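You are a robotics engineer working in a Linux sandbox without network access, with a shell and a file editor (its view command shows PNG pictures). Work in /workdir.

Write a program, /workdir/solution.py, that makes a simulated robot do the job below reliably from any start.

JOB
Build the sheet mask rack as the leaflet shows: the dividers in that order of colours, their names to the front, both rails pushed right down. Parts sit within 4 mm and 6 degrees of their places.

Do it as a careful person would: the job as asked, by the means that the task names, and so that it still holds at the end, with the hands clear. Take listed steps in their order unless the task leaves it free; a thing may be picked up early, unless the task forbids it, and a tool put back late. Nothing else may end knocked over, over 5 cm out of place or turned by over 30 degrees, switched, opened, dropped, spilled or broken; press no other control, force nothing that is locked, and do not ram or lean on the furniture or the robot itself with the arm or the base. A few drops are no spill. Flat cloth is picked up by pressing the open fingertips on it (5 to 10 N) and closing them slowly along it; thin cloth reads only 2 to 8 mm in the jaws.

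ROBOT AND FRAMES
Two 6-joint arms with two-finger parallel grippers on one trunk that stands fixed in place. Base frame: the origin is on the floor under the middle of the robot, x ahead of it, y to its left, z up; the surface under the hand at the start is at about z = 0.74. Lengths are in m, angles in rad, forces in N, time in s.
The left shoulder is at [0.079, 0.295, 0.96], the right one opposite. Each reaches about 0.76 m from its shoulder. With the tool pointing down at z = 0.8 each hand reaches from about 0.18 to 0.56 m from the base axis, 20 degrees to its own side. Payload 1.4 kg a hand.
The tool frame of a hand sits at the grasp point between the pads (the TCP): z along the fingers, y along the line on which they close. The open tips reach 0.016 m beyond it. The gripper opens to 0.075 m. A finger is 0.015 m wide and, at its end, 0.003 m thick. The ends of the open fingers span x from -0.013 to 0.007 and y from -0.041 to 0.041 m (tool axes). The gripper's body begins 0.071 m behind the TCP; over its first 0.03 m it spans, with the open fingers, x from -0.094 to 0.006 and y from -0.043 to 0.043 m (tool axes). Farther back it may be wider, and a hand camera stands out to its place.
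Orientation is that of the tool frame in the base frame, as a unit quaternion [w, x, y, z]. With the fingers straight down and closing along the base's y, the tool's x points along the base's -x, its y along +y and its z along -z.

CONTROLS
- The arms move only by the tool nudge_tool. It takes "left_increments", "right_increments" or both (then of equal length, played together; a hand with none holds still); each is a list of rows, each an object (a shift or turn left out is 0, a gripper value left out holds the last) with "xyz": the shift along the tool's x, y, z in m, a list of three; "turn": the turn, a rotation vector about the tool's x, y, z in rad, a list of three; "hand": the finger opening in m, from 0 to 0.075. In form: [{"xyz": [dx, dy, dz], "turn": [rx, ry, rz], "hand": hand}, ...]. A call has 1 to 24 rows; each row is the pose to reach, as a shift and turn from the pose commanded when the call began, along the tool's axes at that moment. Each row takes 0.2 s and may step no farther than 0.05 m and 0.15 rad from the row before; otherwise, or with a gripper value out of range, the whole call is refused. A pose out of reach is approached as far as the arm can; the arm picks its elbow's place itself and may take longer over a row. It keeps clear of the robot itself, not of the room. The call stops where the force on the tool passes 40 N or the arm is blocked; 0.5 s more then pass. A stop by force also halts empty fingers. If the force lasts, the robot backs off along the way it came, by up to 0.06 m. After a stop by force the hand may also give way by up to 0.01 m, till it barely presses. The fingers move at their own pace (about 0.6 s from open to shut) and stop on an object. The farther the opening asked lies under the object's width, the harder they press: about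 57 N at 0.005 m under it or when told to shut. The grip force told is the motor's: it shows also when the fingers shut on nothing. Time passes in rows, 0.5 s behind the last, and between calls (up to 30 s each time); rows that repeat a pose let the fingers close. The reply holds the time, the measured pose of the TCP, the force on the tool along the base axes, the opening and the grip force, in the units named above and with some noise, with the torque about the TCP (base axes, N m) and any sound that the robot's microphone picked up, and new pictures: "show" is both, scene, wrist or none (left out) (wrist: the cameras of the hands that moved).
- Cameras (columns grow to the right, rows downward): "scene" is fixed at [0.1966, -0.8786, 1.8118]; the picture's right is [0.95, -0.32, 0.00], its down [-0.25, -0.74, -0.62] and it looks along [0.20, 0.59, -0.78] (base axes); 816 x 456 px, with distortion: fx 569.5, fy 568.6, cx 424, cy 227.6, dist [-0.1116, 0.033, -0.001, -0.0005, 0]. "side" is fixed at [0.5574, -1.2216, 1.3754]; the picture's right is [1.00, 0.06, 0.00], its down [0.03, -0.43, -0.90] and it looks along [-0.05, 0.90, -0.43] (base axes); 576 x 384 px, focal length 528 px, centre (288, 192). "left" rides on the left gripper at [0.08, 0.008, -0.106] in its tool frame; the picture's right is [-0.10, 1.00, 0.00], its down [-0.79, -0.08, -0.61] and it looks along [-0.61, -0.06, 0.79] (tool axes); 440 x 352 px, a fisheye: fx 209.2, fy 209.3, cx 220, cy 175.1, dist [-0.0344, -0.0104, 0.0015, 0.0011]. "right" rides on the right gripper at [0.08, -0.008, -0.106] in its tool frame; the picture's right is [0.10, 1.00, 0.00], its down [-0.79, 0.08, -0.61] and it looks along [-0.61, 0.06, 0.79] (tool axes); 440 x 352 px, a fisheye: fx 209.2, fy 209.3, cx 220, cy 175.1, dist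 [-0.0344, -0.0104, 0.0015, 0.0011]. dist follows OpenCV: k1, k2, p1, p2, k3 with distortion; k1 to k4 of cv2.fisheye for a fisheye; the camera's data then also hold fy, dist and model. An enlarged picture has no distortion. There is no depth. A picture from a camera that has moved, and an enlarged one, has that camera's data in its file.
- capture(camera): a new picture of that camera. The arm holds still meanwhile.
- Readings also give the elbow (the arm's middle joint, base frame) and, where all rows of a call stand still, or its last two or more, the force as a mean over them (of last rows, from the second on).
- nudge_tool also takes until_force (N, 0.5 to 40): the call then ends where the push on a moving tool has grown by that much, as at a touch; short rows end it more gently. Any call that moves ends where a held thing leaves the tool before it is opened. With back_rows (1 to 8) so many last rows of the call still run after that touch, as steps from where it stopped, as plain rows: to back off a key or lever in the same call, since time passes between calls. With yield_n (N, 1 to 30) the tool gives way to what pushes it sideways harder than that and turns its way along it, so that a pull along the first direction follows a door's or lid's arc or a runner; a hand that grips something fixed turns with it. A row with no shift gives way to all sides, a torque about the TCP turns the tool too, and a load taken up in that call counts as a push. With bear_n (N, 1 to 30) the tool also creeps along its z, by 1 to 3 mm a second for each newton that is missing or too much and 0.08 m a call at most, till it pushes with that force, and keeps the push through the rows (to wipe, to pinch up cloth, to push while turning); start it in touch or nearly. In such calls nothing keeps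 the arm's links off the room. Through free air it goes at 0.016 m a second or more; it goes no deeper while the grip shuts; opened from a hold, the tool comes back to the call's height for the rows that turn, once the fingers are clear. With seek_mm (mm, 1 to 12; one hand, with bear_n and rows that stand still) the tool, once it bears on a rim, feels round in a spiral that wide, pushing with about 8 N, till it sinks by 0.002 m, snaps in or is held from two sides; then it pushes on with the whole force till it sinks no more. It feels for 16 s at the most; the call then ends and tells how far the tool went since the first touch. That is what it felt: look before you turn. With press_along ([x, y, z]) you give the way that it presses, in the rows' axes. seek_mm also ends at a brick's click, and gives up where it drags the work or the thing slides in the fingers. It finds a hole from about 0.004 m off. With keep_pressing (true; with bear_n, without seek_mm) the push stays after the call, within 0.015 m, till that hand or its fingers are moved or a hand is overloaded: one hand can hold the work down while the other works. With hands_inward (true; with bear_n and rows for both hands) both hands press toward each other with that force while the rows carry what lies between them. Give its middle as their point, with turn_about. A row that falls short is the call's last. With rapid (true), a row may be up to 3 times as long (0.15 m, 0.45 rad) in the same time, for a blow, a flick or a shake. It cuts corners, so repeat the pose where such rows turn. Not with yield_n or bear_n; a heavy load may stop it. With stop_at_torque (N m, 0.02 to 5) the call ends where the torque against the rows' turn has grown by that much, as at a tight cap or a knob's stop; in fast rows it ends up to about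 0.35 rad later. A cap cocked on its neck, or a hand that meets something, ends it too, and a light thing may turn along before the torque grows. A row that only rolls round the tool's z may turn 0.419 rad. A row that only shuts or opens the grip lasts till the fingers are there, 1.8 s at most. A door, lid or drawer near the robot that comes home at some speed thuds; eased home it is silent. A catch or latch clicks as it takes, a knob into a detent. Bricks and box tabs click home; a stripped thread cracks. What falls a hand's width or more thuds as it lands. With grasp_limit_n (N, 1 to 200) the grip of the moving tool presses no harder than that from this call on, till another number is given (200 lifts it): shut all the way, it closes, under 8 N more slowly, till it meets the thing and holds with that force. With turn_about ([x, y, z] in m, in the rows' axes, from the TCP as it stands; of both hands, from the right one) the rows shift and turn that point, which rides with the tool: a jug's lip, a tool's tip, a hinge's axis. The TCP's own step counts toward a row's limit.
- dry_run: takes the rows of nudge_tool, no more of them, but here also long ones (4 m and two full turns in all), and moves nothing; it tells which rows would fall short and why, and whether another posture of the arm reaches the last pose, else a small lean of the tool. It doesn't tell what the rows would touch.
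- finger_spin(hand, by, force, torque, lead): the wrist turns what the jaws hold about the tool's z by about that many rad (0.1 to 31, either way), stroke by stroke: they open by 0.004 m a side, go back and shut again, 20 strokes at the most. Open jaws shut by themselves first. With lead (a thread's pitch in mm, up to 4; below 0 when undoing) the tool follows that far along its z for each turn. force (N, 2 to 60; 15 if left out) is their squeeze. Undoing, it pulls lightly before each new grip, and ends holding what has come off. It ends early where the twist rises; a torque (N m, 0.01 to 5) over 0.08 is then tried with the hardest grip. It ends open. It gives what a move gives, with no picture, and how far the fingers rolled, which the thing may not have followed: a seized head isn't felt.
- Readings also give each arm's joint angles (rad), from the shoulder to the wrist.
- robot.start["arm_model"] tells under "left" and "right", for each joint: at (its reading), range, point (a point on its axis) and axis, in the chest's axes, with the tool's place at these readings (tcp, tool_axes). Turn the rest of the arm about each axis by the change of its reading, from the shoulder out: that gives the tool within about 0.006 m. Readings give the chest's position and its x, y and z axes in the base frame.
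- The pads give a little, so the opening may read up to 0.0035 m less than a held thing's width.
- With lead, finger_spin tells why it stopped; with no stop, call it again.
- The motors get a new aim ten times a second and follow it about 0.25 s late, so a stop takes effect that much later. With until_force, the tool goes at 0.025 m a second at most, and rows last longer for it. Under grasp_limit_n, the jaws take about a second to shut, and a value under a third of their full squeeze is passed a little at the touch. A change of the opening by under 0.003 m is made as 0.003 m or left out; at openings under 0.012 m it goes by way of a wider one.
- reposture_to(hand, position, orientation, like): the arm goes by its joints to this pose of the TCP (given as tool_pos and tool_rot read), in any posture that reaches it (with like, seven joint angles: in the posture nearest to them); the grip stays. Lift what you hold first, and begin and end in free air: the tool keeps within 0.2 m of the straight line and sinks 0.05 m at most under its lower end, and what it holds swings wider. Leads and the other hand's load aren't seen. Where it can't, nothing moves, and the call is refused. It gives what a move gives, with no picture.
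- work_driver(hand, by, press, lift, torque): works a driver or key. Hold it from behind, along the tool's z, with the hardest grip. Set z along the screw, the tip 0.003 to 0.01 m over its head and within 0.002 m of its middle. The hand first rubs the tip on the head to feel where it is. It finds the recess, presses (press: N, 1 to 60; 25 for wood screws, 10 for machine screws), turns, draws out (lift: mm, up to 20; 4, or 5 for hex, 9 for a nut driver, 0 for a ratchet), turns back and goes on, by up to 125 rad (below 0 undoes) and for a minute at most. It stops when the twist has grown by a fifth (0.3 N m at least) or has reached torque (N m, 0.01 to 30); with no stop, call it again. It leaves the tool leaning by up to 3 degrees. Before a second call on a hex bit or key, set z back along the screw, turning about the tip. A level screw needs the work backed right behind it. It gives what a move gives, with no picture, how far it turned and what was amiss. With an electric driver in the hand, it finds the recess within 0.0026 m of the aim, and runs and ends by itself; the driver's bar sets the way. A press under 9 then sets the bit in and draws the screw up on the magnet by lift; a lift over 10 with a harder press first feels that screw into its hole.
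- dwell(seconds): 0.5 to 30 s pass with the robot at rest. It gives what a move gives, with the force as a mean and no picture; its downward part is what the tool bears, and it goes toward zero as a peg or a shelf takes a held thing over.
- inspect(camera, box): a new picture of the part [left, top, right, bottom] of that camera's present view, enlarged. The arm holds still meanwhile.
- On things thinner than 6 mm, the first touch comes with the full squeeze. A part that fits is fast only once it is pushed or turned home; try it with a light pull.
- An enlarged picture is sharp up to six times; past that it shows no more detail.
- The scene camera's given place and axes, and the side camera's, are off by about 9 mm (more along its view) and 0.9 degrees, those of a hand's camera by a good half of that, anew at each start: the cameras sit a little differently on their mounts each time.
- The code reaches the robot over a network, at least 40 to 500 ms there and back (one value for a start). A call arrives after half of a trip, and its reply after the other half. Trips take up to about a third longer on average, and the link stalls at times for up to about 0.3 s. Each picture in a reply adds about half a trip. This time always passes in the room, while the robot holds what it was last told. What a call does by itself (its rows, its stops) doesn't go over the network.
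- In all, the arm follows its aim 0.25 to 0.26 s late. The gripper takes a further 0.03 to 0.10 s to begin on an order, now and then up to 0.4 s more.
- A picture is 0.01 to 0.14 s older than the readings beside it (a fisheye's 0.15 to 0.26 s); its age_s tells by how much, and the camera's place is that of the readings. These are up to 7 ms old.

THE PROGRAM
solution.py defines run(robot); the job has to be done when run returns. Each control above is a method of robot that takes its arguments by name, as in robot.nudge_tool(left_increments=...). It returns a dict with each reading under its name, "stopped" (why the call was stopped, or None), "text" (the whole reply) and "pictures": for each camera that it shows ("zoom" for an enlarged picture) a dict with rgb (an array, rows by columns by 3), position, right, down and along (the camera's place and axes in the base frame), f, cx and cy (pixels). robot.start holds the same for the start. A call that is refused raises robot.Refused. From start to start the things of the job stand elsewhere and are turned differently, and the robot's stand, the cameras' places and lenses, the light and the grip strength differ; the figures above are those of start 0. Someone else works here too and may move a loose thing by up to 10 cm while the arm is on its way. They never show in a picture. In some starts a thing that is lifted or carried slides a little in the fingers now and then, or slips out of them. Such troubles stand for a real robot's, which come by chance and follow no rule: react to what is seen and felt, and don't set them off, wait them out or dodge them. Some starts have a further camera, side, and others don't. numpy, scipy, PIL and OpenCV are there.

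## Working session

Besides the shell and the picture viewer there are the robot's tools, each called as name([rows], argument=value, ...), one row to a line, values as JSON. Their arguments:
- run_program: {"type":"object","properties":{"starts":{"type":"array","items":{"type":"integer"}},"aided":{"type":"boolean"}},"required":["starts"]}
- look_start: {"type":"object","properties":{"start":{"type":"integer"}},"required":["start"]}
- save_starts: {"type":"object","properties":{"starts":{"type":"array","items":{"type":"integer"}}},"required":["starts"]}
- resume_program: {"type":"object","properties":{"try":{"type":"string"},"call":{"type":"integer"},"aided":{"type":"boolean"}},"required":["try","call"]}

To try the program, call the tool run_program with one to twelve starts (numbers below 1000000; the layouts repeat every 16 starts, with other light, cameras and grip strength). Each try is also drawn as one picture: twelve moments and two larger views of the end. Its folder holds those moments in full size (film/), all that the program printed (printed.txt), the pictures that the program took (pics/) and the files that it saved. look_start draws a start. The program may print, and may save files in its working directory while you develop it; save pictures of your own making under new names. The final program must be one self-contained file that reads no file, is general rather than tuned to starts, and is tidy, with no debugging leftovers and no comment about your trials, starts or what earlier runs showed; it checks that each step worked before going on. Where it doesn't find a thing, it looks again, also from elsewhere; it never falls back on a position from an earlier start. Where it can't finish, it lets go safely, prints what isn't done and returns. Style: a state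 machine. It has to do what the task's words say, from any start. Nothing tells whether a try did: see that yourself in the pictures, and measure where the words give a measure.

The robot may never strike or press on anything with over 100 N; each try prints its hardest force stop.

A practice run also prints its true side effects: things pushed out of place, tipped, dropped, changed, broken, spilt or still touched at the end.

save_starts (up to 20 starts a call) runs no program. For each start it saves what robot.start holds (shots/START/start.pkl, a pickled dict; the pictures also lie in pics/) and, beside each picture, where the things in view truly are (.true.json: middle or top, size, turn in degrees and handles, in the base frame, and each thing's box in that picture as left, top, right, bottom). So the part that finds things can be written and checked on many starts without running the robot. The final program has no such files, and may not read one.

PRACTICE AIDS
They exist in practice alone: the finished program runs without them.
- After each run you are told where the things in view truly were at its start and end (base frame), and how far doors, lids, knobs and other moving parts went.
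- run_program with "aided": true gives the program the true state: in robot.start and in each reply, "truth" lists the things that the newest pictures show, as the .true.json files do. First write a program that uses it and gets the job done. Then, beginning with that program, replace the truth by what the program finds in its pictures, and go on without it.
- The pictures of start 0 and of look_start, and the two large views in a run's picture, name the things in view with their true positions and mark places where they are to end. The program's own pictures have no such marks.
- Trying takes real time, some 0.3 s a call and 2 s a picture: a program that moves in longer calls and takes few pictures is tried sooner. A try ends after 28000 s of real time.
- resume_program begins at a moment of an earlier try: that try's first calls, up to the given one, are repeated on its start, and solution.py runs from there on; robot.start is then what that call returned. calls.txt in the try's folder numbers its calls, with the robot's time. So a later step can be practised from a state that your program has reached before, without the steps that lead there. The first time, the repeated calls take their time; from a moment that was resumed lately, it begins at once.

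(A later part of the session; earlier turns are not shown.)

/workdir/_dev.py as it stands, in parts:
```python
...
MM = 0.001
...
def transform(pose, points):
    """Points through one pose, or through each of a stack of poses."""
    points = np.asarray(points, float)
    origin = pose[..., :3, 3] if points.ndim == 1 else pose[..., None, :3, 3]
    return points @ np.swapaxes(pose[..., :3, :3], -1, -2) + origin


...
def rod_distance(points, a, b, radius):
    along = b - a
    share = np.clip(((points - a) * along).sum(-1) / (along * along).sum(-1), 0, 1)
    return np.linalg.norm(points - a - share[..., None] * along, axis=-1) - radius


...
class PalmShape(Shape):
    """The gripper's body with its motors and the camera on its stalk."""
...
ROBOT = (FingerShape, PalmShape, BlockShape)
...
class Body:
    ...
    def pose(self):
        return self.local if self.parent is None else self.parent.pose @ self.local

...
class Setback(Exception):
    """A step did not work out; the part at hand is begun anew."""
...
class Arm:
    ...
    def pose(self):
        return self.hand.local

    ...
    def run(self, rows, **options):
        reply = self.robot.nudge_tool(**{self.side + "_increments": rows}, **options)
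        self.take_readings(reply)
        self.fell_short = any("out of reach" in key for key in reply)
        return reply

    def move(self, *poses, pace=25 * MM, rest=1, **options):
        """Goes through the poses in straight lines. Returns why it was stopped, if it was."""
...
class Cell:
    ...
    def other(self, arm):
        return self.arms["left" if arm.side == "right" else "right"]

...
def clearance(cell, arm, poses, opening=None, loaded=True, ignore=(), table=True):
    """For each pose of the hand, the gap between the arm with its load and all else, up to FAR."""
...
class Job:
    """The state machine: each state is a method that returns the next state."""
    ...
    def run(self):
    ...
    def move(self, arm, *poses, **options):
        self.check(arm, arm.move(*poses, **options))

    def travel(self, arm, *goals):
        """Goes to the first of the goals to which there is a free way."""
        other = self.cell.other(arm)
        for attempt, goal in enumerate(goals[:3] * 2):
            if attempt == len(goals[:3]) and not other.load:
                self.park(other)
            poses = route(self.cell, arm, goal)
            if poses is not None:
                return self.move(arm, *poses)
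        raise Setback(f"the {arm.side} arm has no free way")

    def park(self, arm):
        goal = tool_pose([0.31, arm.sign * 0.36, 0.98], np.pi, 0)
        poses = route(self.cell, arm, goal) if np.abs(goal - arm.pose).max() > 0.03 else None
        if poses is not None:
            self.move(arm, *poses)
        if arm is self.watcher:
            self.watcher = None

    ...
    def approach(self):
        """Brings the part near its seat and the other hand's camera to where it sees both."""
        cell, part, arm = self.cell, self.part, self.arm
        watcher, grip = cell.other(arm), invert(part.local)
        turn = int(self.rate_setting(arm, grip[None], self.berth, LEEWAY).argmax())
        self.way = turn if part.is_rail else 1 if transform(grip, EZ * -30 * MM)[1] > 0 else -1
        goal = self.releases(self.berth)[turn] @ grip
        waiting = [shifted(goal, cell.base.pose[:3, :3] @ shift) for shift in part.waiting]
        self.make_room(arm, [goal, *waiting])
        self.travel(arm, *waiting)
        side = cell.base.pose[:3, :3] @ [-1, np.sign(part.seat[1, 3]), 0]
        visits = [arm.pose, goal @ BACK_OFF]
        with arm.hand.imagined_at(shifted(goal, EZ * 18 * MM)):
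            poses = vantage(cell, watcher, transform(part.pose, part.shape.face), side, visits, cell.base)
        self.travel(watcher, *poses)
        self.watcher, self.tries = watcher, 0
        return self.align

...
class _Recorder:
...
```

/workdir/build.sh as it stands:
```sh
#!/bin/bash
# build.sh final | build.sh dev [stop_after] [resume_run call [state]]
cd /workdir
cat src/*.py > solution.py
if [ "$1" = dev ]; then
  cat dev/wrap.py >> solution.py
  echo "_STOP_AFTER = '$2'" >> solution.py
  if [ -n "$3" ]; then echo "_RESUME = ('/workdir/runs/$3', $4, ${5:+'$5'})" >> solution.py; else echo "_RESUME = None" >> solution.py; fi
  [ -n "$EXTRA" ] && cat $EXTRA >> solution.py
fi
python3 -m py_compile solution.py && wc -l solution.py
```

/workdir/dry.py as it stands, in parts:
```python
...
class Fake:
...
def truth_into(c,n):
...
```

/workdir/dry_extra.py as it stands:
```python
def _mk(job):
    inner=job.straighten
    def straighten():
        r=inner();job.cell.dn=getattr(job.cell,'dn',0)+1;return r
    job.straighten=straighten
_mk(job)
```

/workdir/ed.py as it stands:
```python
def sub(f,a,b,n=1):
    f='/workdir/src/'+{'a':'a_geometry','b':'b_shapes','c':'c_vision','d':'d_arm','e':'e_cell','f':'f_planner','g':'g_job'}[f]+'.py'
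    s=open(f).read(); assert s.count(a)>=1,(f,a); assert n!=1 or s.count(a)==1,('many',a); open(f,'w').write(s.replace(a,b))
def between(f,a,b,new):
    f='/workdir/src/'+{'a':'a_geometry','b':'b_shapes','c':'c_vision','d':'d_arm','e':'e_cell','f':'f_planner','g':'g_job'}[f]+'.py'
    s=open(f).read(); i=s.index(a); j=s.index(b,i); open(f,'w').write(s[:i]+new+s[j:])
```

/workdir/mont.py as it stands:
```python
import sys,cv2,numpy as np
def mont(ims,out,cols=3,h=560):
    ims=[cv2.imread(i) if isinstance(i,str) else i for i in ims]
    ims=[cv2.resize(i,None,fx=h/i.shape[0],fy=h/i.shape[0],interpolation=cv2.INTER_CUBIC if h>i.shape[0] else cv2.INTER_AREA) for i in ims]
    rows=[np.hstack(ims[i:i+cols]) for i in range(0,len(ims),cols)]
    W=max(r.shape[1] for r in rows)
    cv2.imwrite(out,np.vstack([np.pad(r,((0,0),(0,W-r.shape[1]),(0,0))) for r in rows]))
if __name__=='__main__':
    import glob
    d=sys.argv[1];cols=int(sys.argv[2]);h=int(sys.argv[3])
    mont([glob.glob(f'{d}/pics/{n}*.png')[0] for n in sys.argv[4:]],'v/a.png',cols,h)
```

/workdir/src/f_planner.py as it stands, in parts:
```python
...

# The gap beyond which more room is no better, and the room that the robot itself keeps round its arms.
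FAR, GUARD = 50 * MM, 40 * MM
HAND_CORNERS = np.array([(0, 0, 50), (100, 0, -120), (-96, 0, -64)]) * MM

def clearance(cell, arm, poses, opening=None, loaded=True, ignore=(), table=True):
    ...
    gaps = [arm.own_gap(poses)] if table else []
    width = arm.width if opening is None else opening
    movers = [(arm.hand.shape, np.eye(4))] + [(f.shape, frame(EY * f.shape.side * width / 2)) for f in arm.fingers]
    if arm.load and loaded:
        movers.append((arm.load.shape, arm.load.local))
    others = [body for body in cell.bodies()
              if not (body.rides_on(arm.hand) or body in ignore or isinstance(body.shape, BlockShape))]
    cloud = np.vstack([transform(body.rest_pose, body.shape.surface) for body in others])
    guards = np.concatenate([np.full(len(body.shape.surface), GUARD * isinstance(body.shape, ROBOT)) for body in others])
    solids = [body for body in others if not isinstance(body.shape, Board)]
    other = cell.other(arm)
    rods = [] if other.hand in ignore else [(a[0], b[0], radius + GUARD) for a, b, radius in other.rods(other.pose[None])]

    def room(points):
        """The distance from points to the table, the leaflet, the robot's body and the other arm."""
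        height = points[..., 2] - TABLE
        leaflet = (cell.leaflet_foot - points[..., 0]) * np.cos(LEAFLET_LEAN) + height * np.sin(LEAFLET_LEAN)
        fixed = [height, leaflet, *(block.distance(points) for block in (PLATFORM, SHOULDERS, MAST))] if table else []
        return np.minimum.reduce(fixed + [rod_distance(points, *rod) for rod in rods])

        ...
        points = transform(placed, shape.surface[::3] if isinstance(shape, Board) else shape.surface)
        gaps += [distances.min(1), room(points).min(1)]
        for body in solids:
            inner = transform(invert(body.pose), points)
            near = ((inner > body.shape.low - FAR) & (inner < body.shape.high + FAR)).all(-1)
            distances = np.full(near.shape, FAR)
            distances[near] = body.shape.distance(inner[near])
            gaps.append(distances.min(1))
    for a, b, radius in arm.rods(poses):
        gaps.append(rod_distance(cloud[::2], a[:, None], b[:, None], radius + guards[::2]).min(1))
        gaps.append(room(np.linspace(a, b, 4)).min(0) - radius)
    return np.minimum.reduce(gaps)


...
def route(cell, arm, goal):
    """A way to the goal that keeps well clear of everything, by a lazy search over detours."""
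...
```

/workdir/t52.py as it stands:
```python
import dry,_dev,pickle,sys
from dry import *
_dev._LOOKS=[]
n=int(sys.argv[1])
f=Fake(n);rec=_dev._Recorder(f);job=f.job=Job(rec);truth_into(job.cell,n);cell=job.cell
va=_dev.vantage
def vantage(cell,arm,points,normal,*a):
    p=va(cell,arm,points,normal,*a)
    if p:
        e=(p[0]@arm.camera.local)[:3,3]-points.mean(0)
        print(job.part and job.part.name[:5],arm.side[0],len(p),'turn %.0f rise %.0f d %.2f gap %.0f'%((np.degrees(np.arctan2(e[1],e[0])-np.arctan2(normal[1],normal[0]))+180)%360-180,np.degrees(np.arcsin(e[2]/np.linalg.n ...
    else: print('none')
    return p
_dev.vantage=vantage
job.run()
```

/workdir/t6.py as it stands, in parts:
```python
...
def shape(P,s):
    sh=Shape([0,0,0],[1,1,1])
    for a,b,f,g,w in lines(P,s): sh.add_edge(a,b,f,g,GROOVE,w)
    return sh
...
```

```bash
cd /workdir && cat > t53.py <<'E'
import dry,_dev,pickle,sys
from dry import *
from meetlib import *
_dev._LOOKS=[]
n=13
f=Fake(n);rec=_dev._Recorder(f);job=f.job=Job(rec);truth_into(job.cell,n);cell=job.cell
va=_dev.vantage
def vantage(cell,arm,points,normal,*a):
    p=va(cell,arm,points,normal,*a)
    if job.part and job.part.name[:4]=='aloe':
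        _dev.GUARD=0;p=va(cell,arm,points,normal,*a);o=cell.other(arm)
        for q in p[:40:4]:
            e=(q@arm.camera.local)[:3,3]-points.mean(0)
            print('turn %.0f rise %.0f d %.2f gap %.0f'%((np.degrees(np.arctan2(e[1],e[0])-np.arctan2(normal[1],normal[0]))+180)%360-180,np.degrees(np.arcsin(e[2]/np.linalg.norm(e))),np.linalg.norm(e),1e3*clearance(cell,arm,[q])[0]),min(gaps(pieces(arm,q),pieces(o,v))[:2] for v in (o.pose,*a[0])))
        sys.exit()
    return p
_dev.vantage=vantage
job.run()
E
cat > meetlib.py <<'E'
from _dev import *
def pieces(a,p):
    rods={n:(x[0],y[0],r) for n,(x,y,r) in zip(('elbow','fore','m4','m5'),a.rods(p[None]))}
    for n,(x,y),r in zip(('motor','motor2','stalk','cam'),PalmShape.RODS,PalmShape.RADII): rods[n]=(transform(p,x),transform(p,y),r)
    rods['palm']=(transform(p,np.array([-60,0,-76])*MM),transform(p,np.array([-25,0,-76])*MM),.042)
    for s in(-1,1): rods['fing%d'%s]=(transform(p,[0,s*a.width/2,.012]),transform(p,[-.03,s*(a.width/2+.012),-.05]),.008)
    return rods
def gaps(A,B):
    return sorted((round(1e3*(rod_distance(np.linspace(a,b,25),c,d,q).min()-r)),n,m) for n,(a,b,r) in A.items() for m,(c,d,q) in B.items())
E
python3 t53.py
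```

```text
turn -60 rise 28 d 0.45 gap 38 [(39, 'palm', 'm4'), (46, 'palm', 'fore')]
turn -60 rise 40 d 0.45 gap 48 [(36, 'fing-1', 'm4'), (42, 'palm', 'm4')]
turn -120 rise 40 d 0.30 gap 30 [(38, 'fing1', 'palm'), (41, 'cam', 'm4')]
turn -75 rise 28 d 0.45 gap 50 [(29, 'fing-1', 'm5'), (39, 'fing1', 'm5')]
turn -75 rise 40 d 0.45 gap 32 [(14, 'fing-1', 'm5'), (30, 'fing1', 'm5')]
```

```bash
cd /workdir && python3 - <<'E'
from ed import *
sub('f','''# The gap beyond which more room is no better, and the room that the robot itself keeps round its arms.
FAR, GUARD = 50 * MM, 40 * MM
''','''# The gap beyond which more room is no better, and the room that the robot keeps between its arms' rods.
FAR, GUARDS = 50 * MM, np.array([42, 42, 20, 20]) * MM
''')
sub('f','''    guards = np.concatenate([np.full(len(body.shape.surface), GUARD * isinstance(body.shape, ROBOT)) for body in others])
''','''    guarded = np.concatenate([np.full(len(body.shape.surface), isinstance(body.shape, ROBOT)) for body in others])
''')
sub('f','''[(a[0], b[0], radius + GUARD) for a, b, radius in other.rods(other.pose[None])]''','''other.rods(other.pose[None])''')
sub('f','    def room(points):','    def room(points, own_guard=0.0):')
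sub('f','''[rod_distance(points, *rod) for rod in rods])''','''[rod_distance(points, *rod) - max(guard, own_guard) for rod, guard in zip(rods, GUARDS)])''')
sub('f','''    for a, b, radius in arm.rods(poses):
        gaps.append(rod_distance(cloud[::2], a[:, None], b[:, None], radius + guards[::2]).min(1))
        gaps.append(room(np.linspace(a, b, 4)).min(0) - radius)''','''    for (a, b, radius), guard in zip(arm.rods(poses), GUARDS):
        gaps.append(rod_distance(cloud[::2], a[:, None], b[:, None], radius + guard * guarded[::2]).min(1))
        gaps.append(room(np.linspace(a, b, 4), guard).min(0) - radius)''')
between('g','    def travel(self, arm, *goals):','    def park(self, arm):','''    def try_travel(self, arm, *goals):
        """Goes to the first of the goals to which there is a free way. Returns whether there was one."""
        other = self.cell.other(arm)
        for attempt, goal in enumerate(goals[:3] * 2):
            if attempt == len(goals[:3]) and not other.load:
                self.park(other)
            poses = route(self.cell, arm, goal)
            if poses is not None:
                self.move(arm, *poses)
                return True
        return False

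    def travel(self, arm, *goals):
        if not self.try_travel(arm, *goals):
            raise Setback(f"the {arm.side} arm has no free way")

''')
sub('g','''        self.travel(watcher, *poses)
        self.watcher, self.tries = watcher, 0
''','''        self.watcher, self.tries = watcher if self.try_travel(watcher, *poses[:2], *poses[9:10]) else None, 0
''')
sub('g','"""Brings the part near its seat and the other hand\'s camera to where it sees both."""','"""Brings the part near its seat and, if there is room, the other hand\'s camera to where it sees both."""')
E
python3 t52.py 13 | tail -6; ./build.sh dev olive 034_start99 96
```

```text
aloe  l 3 turn -60 rise 28 d 0.45 gap 33
left  l 58 turn -30 rise 28 d 0.36 gap 50
right l 60 turn -75 rise 40 d 0.36 gap 50
None l 60 turn -15 rise 40 d 0.25 gap 50
None r 60 turn 15 rise 40 d 0.25 gap 50
The rack is built, but it still leans.
2519 solution.py
```

resume_program(try="032_start99", call=96, aided=true)

```text
start 99: the program ran to its end; ended at 377 s after 83 calls; force stops 0; side effects: none; picture: runs/035_start99/film.png
truly, at the start (base frame, m): grooved base middle [0.425, -0.104, 0.751], turned -92.0 degrees; back plate middle [0.542, -0.375, 0.811], turned -100.0 degrees; olive divider middle [0.488, 0.223, 0.801], turned -93.0 degrees; cucumber divider middle [0.492, -0.366, 0.801], turned -100.0 degrees; blueberry divider middle [0.443, 0.225, 0.801], turned -93.0 degrees; pomegranate divider middle [0.406, -0.35, 0.795], turned -100.0 degrees; honey divider middle [0.536, 0.22, 0.795], turned -93.0 degrees; aloe divider middle [0.45, -0.358, 0.795], turned -100.0 degrees; notched rail middle [0.339, 0.231, 0.755], turned -3.0 degrees; notched rail middle [0.345, -0.339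, 0.755], turned -10.0 degrees; right file tray middle [0.435, -0.355, 0.75], turned -100.0 degrees; left file tray middle [0.431, 0.226, 0.75], turned -93.0 degrees
truly, at the end (base frame, m): grooved base middle [0.425, -0.104, 0.751], turned -92.0 degrees; back plate middle [0.485, -0.261, 0.782], turned -70.0 degrees; olive divider middle [0.488, 0.223, 0.801], turned -93.0 degrees; cucumber divider middle [0.48, -0.394, 0.801], turned -92.0 degrees; blueberry divider middle [0.443, 0.225, 0.801], turned -93.0 degrees; pomegranate divider middle [0.382, -0.385, 0.795], turned -92.0 degrees; honey divider middle [0.536, 0.22, 0.795], turned -93.0 degrees; aloe divider middle [0.434, -0.397, 0.795], turned -92.0 degrees; notched rail middle [0.339, 0.231, 0.755], turned -3.0 degrees; notched rail middle [0.325, -0.38, 0.755], turned -2.0 degrees; right file tray middle [0.416, -0.384, 0.75], turned -92.0 degrees; left file tray middle [0.431, 0.226, 0.75], turned -93.0 degrees; rack leaflet middle [0.748, 0.025, 0.873], turned -79.0 degrees
      141 look FAIL [r 0 0.00] off [ -80.93 -174.18   49.03  120.35   53.22  108.92]
      142 look FAIL [r 0 0.00] off [ -80.93 -174.18   49.03  120.35   53.22  108.92]
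pick: the base is not where it was
      160 look FAIL [r 0 0.00] off [ -79.26 -174.48   45.92  119.76   53.15  108.6 ]
      161 look FAIL [r 0 0.00] off [ -79.26 -174.48   45.92  119.76   53.15  108.6 ]
pick: the base is not where it was
pick: the back plate is not where it was
dev: gave up
```

```bash
cd /workdir && cut -c1-150 runs/035_start99/trace.txt | sed -n '2,50p' | grep -v -E "Ltray|take_stock|Lhand"; python3 rp.py 035_start99 141 $(grep -E "^ +1[67][0-9] look ok" runs/035_start99/trace.txt | tail -1 | awk '{print $1}')
```

```text
 98 t175 cpu1 SURVEY back plate right y+3 z88 h+1 l-16
      101 look ok base 1.5/0.1 Rhand 1.7/0.1 [r 627 0.98]
      103 look FAIL [r 501 0.26]
      105 find_loose ok at [ 412.2  -275.02  794.17] up [ 0.84  0.5  -0.19] [r 139 0.92]
      106 look FAIL [r 448 0.27]
      108 locate FAIL Rtray 32.3/8.4 [r 440 0.33]
      110 look FAIL [r 428 0.48]
      112 locate FAIL Rtray 3.3/0.1 [r 415 0.43]
      114 look FAIL [r 446 0.34]
      116 locate FAIL Rtray 7.3/0.6 [r 321 0.70]
      118 look FAIL [r 418 0.33]
      120 locate FAIL Rtray 8.2/0.6 [r 353 0.70]
      122 look FAIL [r 384 0.42]
      124 locate FAIL Rtray 17.4/0.3 [r 387 0.57]
      126 look ok Rtray 4.9/0.1 Rhand 6.4/0.8 [r 365 0.74]
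135 t263 cpu51 NEXT_PART back plate right 
135 t263 cpu51 SEARCH back plate right 
      137 look ok base 5.7/0.5 Rhand 4.0/0.9 [r 570 0.98]
      139 find_loose ok at [ 423.09 -277.11  796.03] up [ 0.84  0.51 -0.18] [r 137 0.94]
139 t266 cpu60 NEXT_PART back plate right 
139 t266 cpu60 RETRIEVE back plate right 
139 t266 cpu66 PICK back plate right y+78 z35 h-1 l+0
      141 look FAIL [r 0 0.00] off [ -80.93 -174.18   49.03  120.35   53.22  108.92]
      142 look FAIL [r 0 0.00] off [ -80.93 -174.18   49.03  120.35   53.22  108.92]
pick: the base is not where it was
142 t285 cpu67 RECOVER back plate right 
144 t291 cpu67 SURVEY back plate right 
      146 look ok base 4.7/0.1 Rhand 1.9/0.3 [r 621 0.97] off [ -80.18 -173.61   48.18  121.11   53.38  108.1 ]
      148 look ok Rtray 6.0/0.1 Rhand 5.1/0.8 [r 470 0.87]
157 t320 cpu71 NEXT_PART back plate right 
157 t320 cpu71 RETRIEVE back plate right 
157 t320 cpu77 PICK back plate right y+75 z35 h-1 l+0
      160 look FAIL [r 0 0.00] off [ -79.26 -174.48   45.92  119.76   53.15  108.6 ]
      161 look FAIL [r 0 0.00] off [ -79.26 -174.48   45.92  119.76   53.15  108.6 ]
pick: the base is not where it was
161 t331 cpu77 RECOVER back plate right 
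163 t338 cpu77 SURVEY back plate right 
      165 look ok base 0.4/0.1 Rhand 0.9/0.1 [r 618 0.97] off [ -79.76 -174.01   45.59  120.26   53.07  109.  ]
      167 look ok Rtray 3.5/0.1 Rhand 2.5/0.9 [r 429 0.88]
141 cell.look False
179 cell.look True
```

```bash
cd /workdir; ls; wc -l src/*; cat build.sh
```

```text
__pycache__
_dev.py
_lib.py
basemove.py
both.sh
build.sh
chain.py
chk.py
col.py
dev
dry.py
dry_extra.py
dryfall.py
drysum.sh
dv.py
ed.py
exp
fin.py
forces.py
ik2.py
ins.py
kin.py
meet.py
meet2.py
meetlib.py
mont.py
mounts.pkl
pics
pj.py
reach.py
reach2.py
redo.py
regress.py
rp.py
runs
shots
slips.py
solution.py
src
src_016
src_bak_ctx10
src_bak_ctx11
src_bak_ctx9
start0
summ.sh
t1.py
t10.py
t11.py
t12.py
t13.py
t14.py
t15.py
t2.py
t20.py
t21.py
t22.py
t23.py
t24.py
t25.py
t26.py
t27.py
t28.py
t29.py
t3.py
t30.py
t31.py
t32.py
t33.py
t34.py
t35.py
t36.py
t37.py
t38.py
t39.py
t4.py
t40.py
t41.py
t42.py
t43.py
t44.py
t45.py
t46.py
t47.py
t48.py
t49.py
t5.py
t50.py
t51.py
t52.py
t53.py
t6.py
t7.pkl
t7.py
t8.py
t9.py
tr.py
ut.py
v
vz.py
    85 src/a_geometry.py
   304 src/b_shapes.py
   302 src/c_vision.py
   242 src/d_arm.py
   415 src/e_cell.py
   325 src/f_planner.py
   646 src/g_job.py
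  2319 total
#!/bin/bash
# build.sh final | build.sh dev [stop_after] [resume_run call [state]]
cd /workdir
cat src/*.py > solution.py
if [ "$1" = dev ]; then
  cat dev/wrap.py >> solution.py
  echo "_STOP_AFTER = '$2'" >> solution.py
  if [ -n "$3" ]; then echo "_RESUME = ('/workdir/runs/$3', $4, ${5:+'$5'})" >> solution.py; else echo "_RESUME = None" >> solution.py; fi
  [ -n "$EXTRA" ] && cat $EXTRA >> solution.py
fi
python3 -m py_compile solution.py && wc -l solution.py
```

```bash
cd /workdir; cat src/a_geometry.py src/b_shapes.py
```

```text
"""Builds the sheet mask rack.

The hand cameras keep a model of the table up to date by fitting the parts' edges to their
pictures. The right hand sets every part while the left hand watches from the side; parts from
the left tray are handed over first. Every part's frame has x to the back, y to the left, z up.
"""
import itertools
from collections import Counter
from contextlib import contextmanager, suppress
from functools import cache
from operator import itemgetter

import cv2
import numpy as np
from scipy.optimize import linear_sum_assignment
from scipy.sparse.csgraph import dijkstra
from scipy.spatial.transform import Rotation

MM = 0.001
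DEG = np.pi / 180
EX, EY, EZ = np.eye(3)
TABLE = 0.74


# ---------------------------------------------------------------------------------- geometry

def frame(position=(0, 0, 0), turn=(0, 0, 0)):
    """The pose with this position and rotation vector."""
    pose = np.eye(4)
    pose[:3, :3] = Rotation.from_rotvec(turn).as_matrix()
    pose[:3, 3] = position
    return pose


def from_axes(position, *axes):
    u, _, vt = np.linalg.svd(np.column_stack(axes))
    pose = frame(position)
    pose[:3, :3] = u @ vt
    return pose


def invert(pose):
    return np.linalg.inv(pose)


def transform(pose, points):
    """Points through one pose, or through each of a stack of poses."""
    points = np.asarray(points, float)
    origin = pose[..., :3, 3] if points.ndim == 1 else pose[..., None, :3, 3]
    return points @ np.swapaxes(pose[..., :3, :3], -1, -2) + origin


def difference(a, b):
    """Shift and turn that lead from pose a to pose b, along a's axes."""
    step = invert(a) @ b
    return np.r_[step[:3, 3], Rotation.from_matrix(step[:3, :3]).as_rotvec()]


def moved(pose, step):
    return pose @ frame(step[:3], step[3:])


def shifted(pose, shift):
    """The pose shifted along the room's axes."""
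    return frame(shift) @ pose


def unit(vectors):
    return vectors / np.maximum(np.linalg.norm(vectors, axis=-1, keepdims=True), 1e-12)


def upright(pose):
    """The pose with its z axis set straight up."""
    left = unit(pose[:3, 1] * [1, 1, 0])
    return from_axes(pose[:3, 3], np.cross(left, EZ), left, EZ)


def spread(shift, turn):
    """Six standard deviations, given in millimetres and degrees."""
    return np.r_[np.broadcast_to(shift, 3) * MM, np.broadcast_to(turn, 3) * DEG]


def tool_pose(position, heading, lean):
    """Fingers down, the camera's side towards heading, the tips swung away from it by lean."""
    return frame(position, EZ * heading) @ frame(turn=EY * lean) @ frame(turn=EX * np.pi)


# ------------------------------------------------------------------------------------ shapes

OUTLINE, DARK, SEAM = range(3)
EDGE_STEP = 4 * MM
BACK_OFF = frame(EZ * -45 * MM)


def box_distance(points, low, high):
    beyond = np.maximum(np.multiply(low, MM) - points, points - np.multiply(high, MM))
    return np.linalg.norm(np.maximum(beyond, 0), axis=-1) + np.minimum(beyond.max(-1), 0)


def rod_distance(points, a, b, radius):
    along = b - a
    share = np.clip(((points - a) * along).sum(-1) / (along * along).sum(-1), 0, 1)
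    return np.linalg.norm(points - a - share[..., None] * along, axis=-1) - radius


def lattice(*axes):
    return np.array(list(itertools.product(*axes)), float)


def by_edges(grip):
    """Whether a hand at this place in a flat part's frame pinches its edges rather than its faces."""
    return np.abs(grip[..., 0, 1]) < 0.7


class Shape:
    """A rigid form: edges to look for, a signed distance and points on its surface.

    Measures are given in millimetres and kept in metres.
    """

    def __init__(self, low, high):
        self.low, self.high = np.multiply(low, MM), np.multiply(high, MM)
        self.edges = np.zeros((0, 14))
        self.surface = self.face = np.zeros((0, 3))

    def add_edge(self, a, b, face, other_face, kind=OUTLINE, weight=1.0):
        a, b = np.multiply(a, MM), np.multiply(b, MM)
        length = np.linalg.norm(b - a)
        count = max(1, round(length / EDGE_STEP))
        points = a + (np.arange(count)[:, None] + 0.5) / count * (b - a)
        rest = np.r_[(b - a) / count, face, other_face, kind, weight]
        self.edges = np.vstack([self.edges, np.c_[points, np.tile(rest, (count, 1))]])

    def add_loop(self, corners, face, kind=OUTLINE, weight=1.0, inward=False):
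        """The edges round a face; the corners run anticlockwise about the face's normal."""
        corners = np.asarray(corners, float)
        for a, b in zip(corners, np.roll(corners, -1, 0)):
            side = unit(np.cross(b - a, face))
            self.add_edge(a, b, face, -side if inward else side, kind, weight)

    def backed_off(self, grips):
        """The poses from which the hand goes straight to these grips on the shape."""
        return grips @ BACK_OFF


class Board(Shape):
    """A flat part: an outline in y and z, with a thickness along x."""

    CELL, BORDER = 0.5, 30

    def __init__(self, outline, thickness):
        self.outline = outline = np.array(outline, float)
        half = thickness / 2
        super().__init__([-half, *outline.min(0)], [half, *outline.max(0)])
        self.end_height = outline[outline[:, 0] == outline[:, 0].max(), 1].max() * MM
        self.add_loop(np.insert(outline, 0, half, 1), EX)
        self.add_loop(np.insert(outline, 0, -half, 1)[::-1], -EX)
        sides = unit(np.cross(np.insert(np.roll(outline, -1, 0) - outline, 0, 0, 1), EX))
        for corner, before, after in zip(outline, np.roll(sides, 1, 0), sides):
            if np.cross(before, after)[0] > 0.5:
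                self.add_edge([-half, *corner], [half, *corner], before, after)
        self.origin = outline.min(0) - self.BORDER
        mask = np.zeros(((np.ptp(outline, axis=0) + 2 * self.BORDER) / self.CELL).astype(int)[::-1], np.uint8)
        cv2.fillPoly(mask, [np.round((outline - self.origin) / self.CELL).astype(np.int32)], 1)
        outside, inside = (cv2.distanceTransform(m, cv2.DIST_L2, 5) for m in (1 - mask, mask))
        self.field = (outside - inside + 0.5) * self.CELL * MM
        grid = lattice([0], np.arange(-96, 97, 12) * MM, np.arange(6, 135, 12) * MM)
        rim = self.edges[self.edges[:, 6] > 0.9, :3][::2] * [0, 1, 1]
        self.face = grid[self.face_distance(grid) < -2 * MM]
        self.surface = np.vstack([rim, self.face])

    def face_distance(self, points):
        cell = (points[..., 1:] / MM - self.origin) / self.CELL
        index = np.clip(np.round(cell), 0, np.array(self.field.shape[::-1]) - 1).astype(int)
        return self.field[index[..., 1], index[..., 0]] + np.abs(cell - index).max(-1).round() * self.CELL * MM

    def distance(self, points):
        return np.maximum(np.abs(points[..., 0]) - self.high[0], self.face_distance(points))

    def jaws(self, grip):
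        """For a grip on the faces or across the edges: the axis it closes along, and the two sides on that."""
        return (EZ, np.array([0, self.end_height])) if by_edges(grip) else (EX, np.array([self.low[0], self.high[0]]))

    def backed_off(self, grips):
        """Back along the fingers or straight up, whichever takes them off the faces sooner."""
        ways = np.stack([-grips[:, :3, 2], np.tile(EZ, (len(grips), 1))], 1)
        shifts = np.hstack([ways * step * MM for step in range(45, 131, 5)])
        outline = transform(grips, FingerShape.RIM)
        free = self.face_distance(outline[:, None] + shifts[:, :, None]).min(2) > 6 * MM
        poses = grips.copy()
        poses[:, :3, 3] += shifts[np.arange(len(grips)), free.argmax(1) * ~by_edges(grips)]
        return poses


def plate_shape(shoulder, tab=None):
    side = [(79, 0), (79, 70), (73, 70), (73, 62), (60, 62), (60, 68), (58, 72),
            (58, shoulder - 4), (54, shoulder)]
    top = [] if tab is None else [(tab + 19, shoulder), (tab + 17, shoulder + 18),
                                  (tab - 17, shoulder + 18), (tab - 19, shoulder)]
    return Board(side + top + [(-y, z) for y, z in side[::-1]], 4)


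GROOVES = np.arange(84, -85, -28)


def rail_shape():
    notch = [(-5.3, 0), (-2.35, 4.5), (-2.35, 11), (2.35, 11), (2.35, 4.5), (5.3, 0)]
    teeth = [(y + dy, z) for y in GROOVES[::-1] for dy, z in notch]
    return Board([(-97, 4.5), (-94, 0)] + teeth + [(94, 0), (97, 4.5), (97, 23), (-97, 23)], 12)


class BaseShape(Shape):
    # Where plates stand, the height of its outline, and where a fingertip can pull and push it.
    SLOTS, FLOOR, TOP = GROOVES * MM, 7 * MM, 23 * MM
    HOOKS = np.vstack([(-84, 0, 16), lattice([-28, 0], [0], [18])]) * MM, np.array([(-110, 0, 12)]) * MM

    def __init__(self):
        super().__init__([-104, -90, 0], [104, 90, 23])
        corners = np.array([(104, 90), (-104, 90), (-104, -90), (104, -90)])
        self.add_loop(np.insert(corners, 2, 23, 1), EZ, weight=1.5)
        self.add_loop(np.insert(corners, 2, 0, 1)[::-1], -EZ, weight=0.5)
        for x, side in itertools.product(GROOVES, (-1, 1)):
            wall = x + side * 2.35
            self.add_edge([wall, -78, 21.5], [wall, 78, 21.5], EZ, -side * EX, DARK, 0.7)
            self.add_edge([x - 2, side * 80, 21.5], [x + 2, side * 80, 21.5], EZ, -side * EY, DARK, 2)
        self.surface = lattice(np.linspace(-104, 104, 12), np.linspace(-90, 90, 10), [23]) * MM
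        self.face = lattice(GROOVES[1:] + 14, range(-70, 71, 20), [23]) * MM

    def distance(self, points):
        return box_distance(points, [-104, -90, -50], [104, 90, 21.4])


class TrayShape(Shape):
    """A tray with its slotted block, which is taken to span the slots that were seen in use."""

    SLOTS, FLOOR, TOP = np.array([105, 60, 15, -30]) * MM, 4 * MM, 12 * MM
    HOOKS = np.array([[(-131, 0, 7.5)], [(131, 0, 7.5)]]) * MM

    def __init__(self, used=frozenset()):
        super().__init__([-140, -115, 0], [140, 115, 20])
        self.used = used
        self.add_loop(self.ring(0, 12), EZ)
        self.add_loop(self.ring(2.5, 12), EZ, SEAM, 0.5, inward=True)
        self.add_loop(self.ring(0, 0)[::-1], -EZ, weight=0.5)
        self.surface = self.edges[self.edges[:, 12] == SEAM, :3][::3]
        self.face = lattice(range(-125, 126, 25), [-100, -85, -60, 60, 85, 100], [4]) * MM
        if not used:  # Plates that are not known yet may hide the middle of the rear rim.
            self.edges = self.edges[(self.edges[:, 0] < 100 * MM) | (np.abs(self.edges[:, 1]) > 100 * MM)]
        front, back = min(used or self.SLOTS) / MM - 13, max(used or self.SLOTS) / MM + 13
        self.block = [front, -51, 0], [back, 51, 16.8]
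        for height in (4, 19) if used else ():
            self.add_loop([(back, 51, height), (front, 51, height), (front, -51, height), (back, -51, height)], EZ, SEAM)
        for x, side in itertools.product(used, (-1, 1)):
            wall = x / MM + side * 2.5
            self.add_edge([wall, -49, 17], [wall, 49, 17], EZ, -side * EX, DARK)

    @staticmethod
    def ring(inset, height, radius=12):
        angles = np.radians(np.repeat([0, 90, 180, 270], 3) + np.tile([0, 45, 90], 4))
        centres = np.repeat([(1, 1), (-1, 1), (-1, -1), (1, -1)], 3, 0) * [140 - radius, 115 - radius]
        return np.insert(centres + (radius - inset) * np.c_[np.cos(angles), np.sin(angles)], 2, height, 1)

    def distance(self, points):
        dish = np.maximum(box_distance(points, [-139, -114, -50], [139, 114, 12]),
                          -box_distance(points, [-137, -112, 4], [137, 112, 90]))
        return np.minimum(dish, box_distance(points, *self.block))


class FingerShape(Shape):
    """One finger, its pad at y = 0 and its back on the given side."""

    PROFILE = np.array([(-96, -55), (-75, -51), (-57, -43), (-45, -32), (-5, 16)])
    BACK = np.array([(-53, 25.5), (-15, 8), (16, 3.3)])
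    RIM = np.vstack([np.linspace([-5, 0, 16], [-57, 0, -43], 6), np.linspace([7, 0, 16], [7, 0, -40], 4)]) * MM

    def __init__(self, side):
        super().__init__([-96, min(0, 26 * side), -64], [7, max(0, 26 * side), 16])
        self.side = side
        outline = [([6, 0.8, 14.7], [6, 2.2, 14.7], -EZ, 6), ([6, 2.35, 13], [7, 6.4, -13], -EY, 1.5),
                   ([7, 6.4, -13], [8.5, 20.8, -50], -EY, 0.7), ([-9, -0.4, 13], [-48, 1.9, -30], EY, 0.5)]
        mirror = np.array([1, side, 1])
        for a, b, dark_side, weight in outline:
            self.add_edge(a * mirror, b * mirror, unit(EX - EZ), dark_side * mirror, DARK, weight)
        profile = np.vstack([self.PROFILE, [(-25, -8), (7, 16), (7, -15), (7, -53)]])
        thickness = np.interp(profile[:, 1], *self.BACK.T)
        self.surface = np.vstack([np.insert(profile, 1, y, 1) for y in (0, side * thickness)]) * MM

    def distance(self, points):
        x, y, z = np.moveaxis(points / MM, -1, 0)
        profile = np.maximum.reduce([x - 7, -96 - x, z - 16, -64 - z,
                                     0.7 * (z - np.interp(x, *self.PROFILE.T))])
        across = np.maximum(-self.side * y, 0.92 * (self.side * y - np.interp(z, *self.BACK.T)))
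        return np.maximum(profile, across) * MM


class PalmShape(Shape):
    """The gripper's body with its motors and the camera on its stalk."""

    RODS = np.array([[-44, 0, -100, -44, 0, -175], [-82, 0, -90, -82, 0, -106],
                     [-20, 0, -126, 80, 0, -126], [89, -3, -121, 89, 3, -121]]).reshape(4, 2, 3) * MM
    RADII = np.array([33, 14, 6, 17]) * MM

    def __init__(self):
        super().__init__([-96, -42, -208], [106, 42, -64])
        self.surface = np.vstack([lattice([-96, -44, 7], [-42, 0, 42], [-88, -64]),
                                  lattice([-72, -16], [-20, 20], [-120, -155, -190]),
                                  lattice([77, 103], [-15, 15], [-135, -108]),
                                  [(20, 0, -126), (50, 0, -126)]]) * MM

    def distance(self, points):
        rods = [rod_distance(points, a, b, radius) for (a, b), radius in zip(self.RODS, self.RADII)]
        return np.minimum.reduce(rods + [box_distance(points, [-96, -42, -88], [7, 42, -64])])


class BlockShape(Shape):
    """A plain piece of the robot."""

    def distance(self, points):
        return box_distance(points, self.low / MM, self.high / MM)


ROBOT = (FingerShape, PalmShape, BlockShape)
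PLATFORM = BlockShape([-60, -420, 800], [176, 420, 856])
SHOULDERS, MAST = BlockShape([-300, -420, 0], [130, 420, 925]), BlockShape([-300, -120, 0], [-10, 120, 1600])


class Body:
    """A thing of the model, placed relative to the body that carries it."""

    def __init__(self, name, shape=None, colour=None, parent=None, local=np.eye(4)):
        self.name, self.shape, self.colour = name, shape, colour
        self.parent, self.local = parent, local

    @property
    def pose(self):
        return self.local if self.parent is None else self.parent.pose @ self.local

    @property
    def rest_pose(self):
        """The pose that counts for keeping clear of it."""
        return self.pose

    @contextmanager
    def imagined_at(self, local):
        before, self.local = self.local, local
        try:
            yield
        finally:
            self.local = before

    def attach(self, parent):
        self.local = self.pose if parent is None else invert(parent.pose) @ self.pose
        self.parent = parent

    def distance(self, points):
        return self.shape.distance(transform(invert(self.pose), points))

    def rides_on(self, body):
        return self is body or (self.parent is not None and self.parent.rides_on(body))

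    def blocks(self, eye, points, margin):
        """Which of the points this body hides from the eye."""
        into = invert(self.pose)
        eye = transform(into, eye)
        rays = transform(into, points) - eye
        rays[rays == 0] = 1e-9
        near, far = (self.shape.low - margin - eye) / rays, (self.shape.high + margin - eye) / rays
        enter = np.maximum(np.minimum(near, far).max(1), 0.04 / np.linalg.norm(rays, axis=1))
        leave = np.minimum(np.maximum(near, far).min(1), 1 - 2 * MM / np.linalg.norm(rays, axis=1))
        hit = enter < leave
        steps = np.linspace(enter[hit], leave[hit], 8 if isinstance(self.shape, Board) else 24)
        hit[hit] = (self.shape.distance(eye + steps[..., None] * rays[hit]) < margin).any(0)
        return hit


def places_of(*bodies):
    return {body: body.local for body in bodies}


def restore(places):
    for body, local in places.items():
        body.local = local


def keep_best(trials):
    """Restores the places of the best of these (score, places) pairs and returns its score."""
    score, places = max(trials, key=itemgetter(0))
    restore(places)
    return score
```

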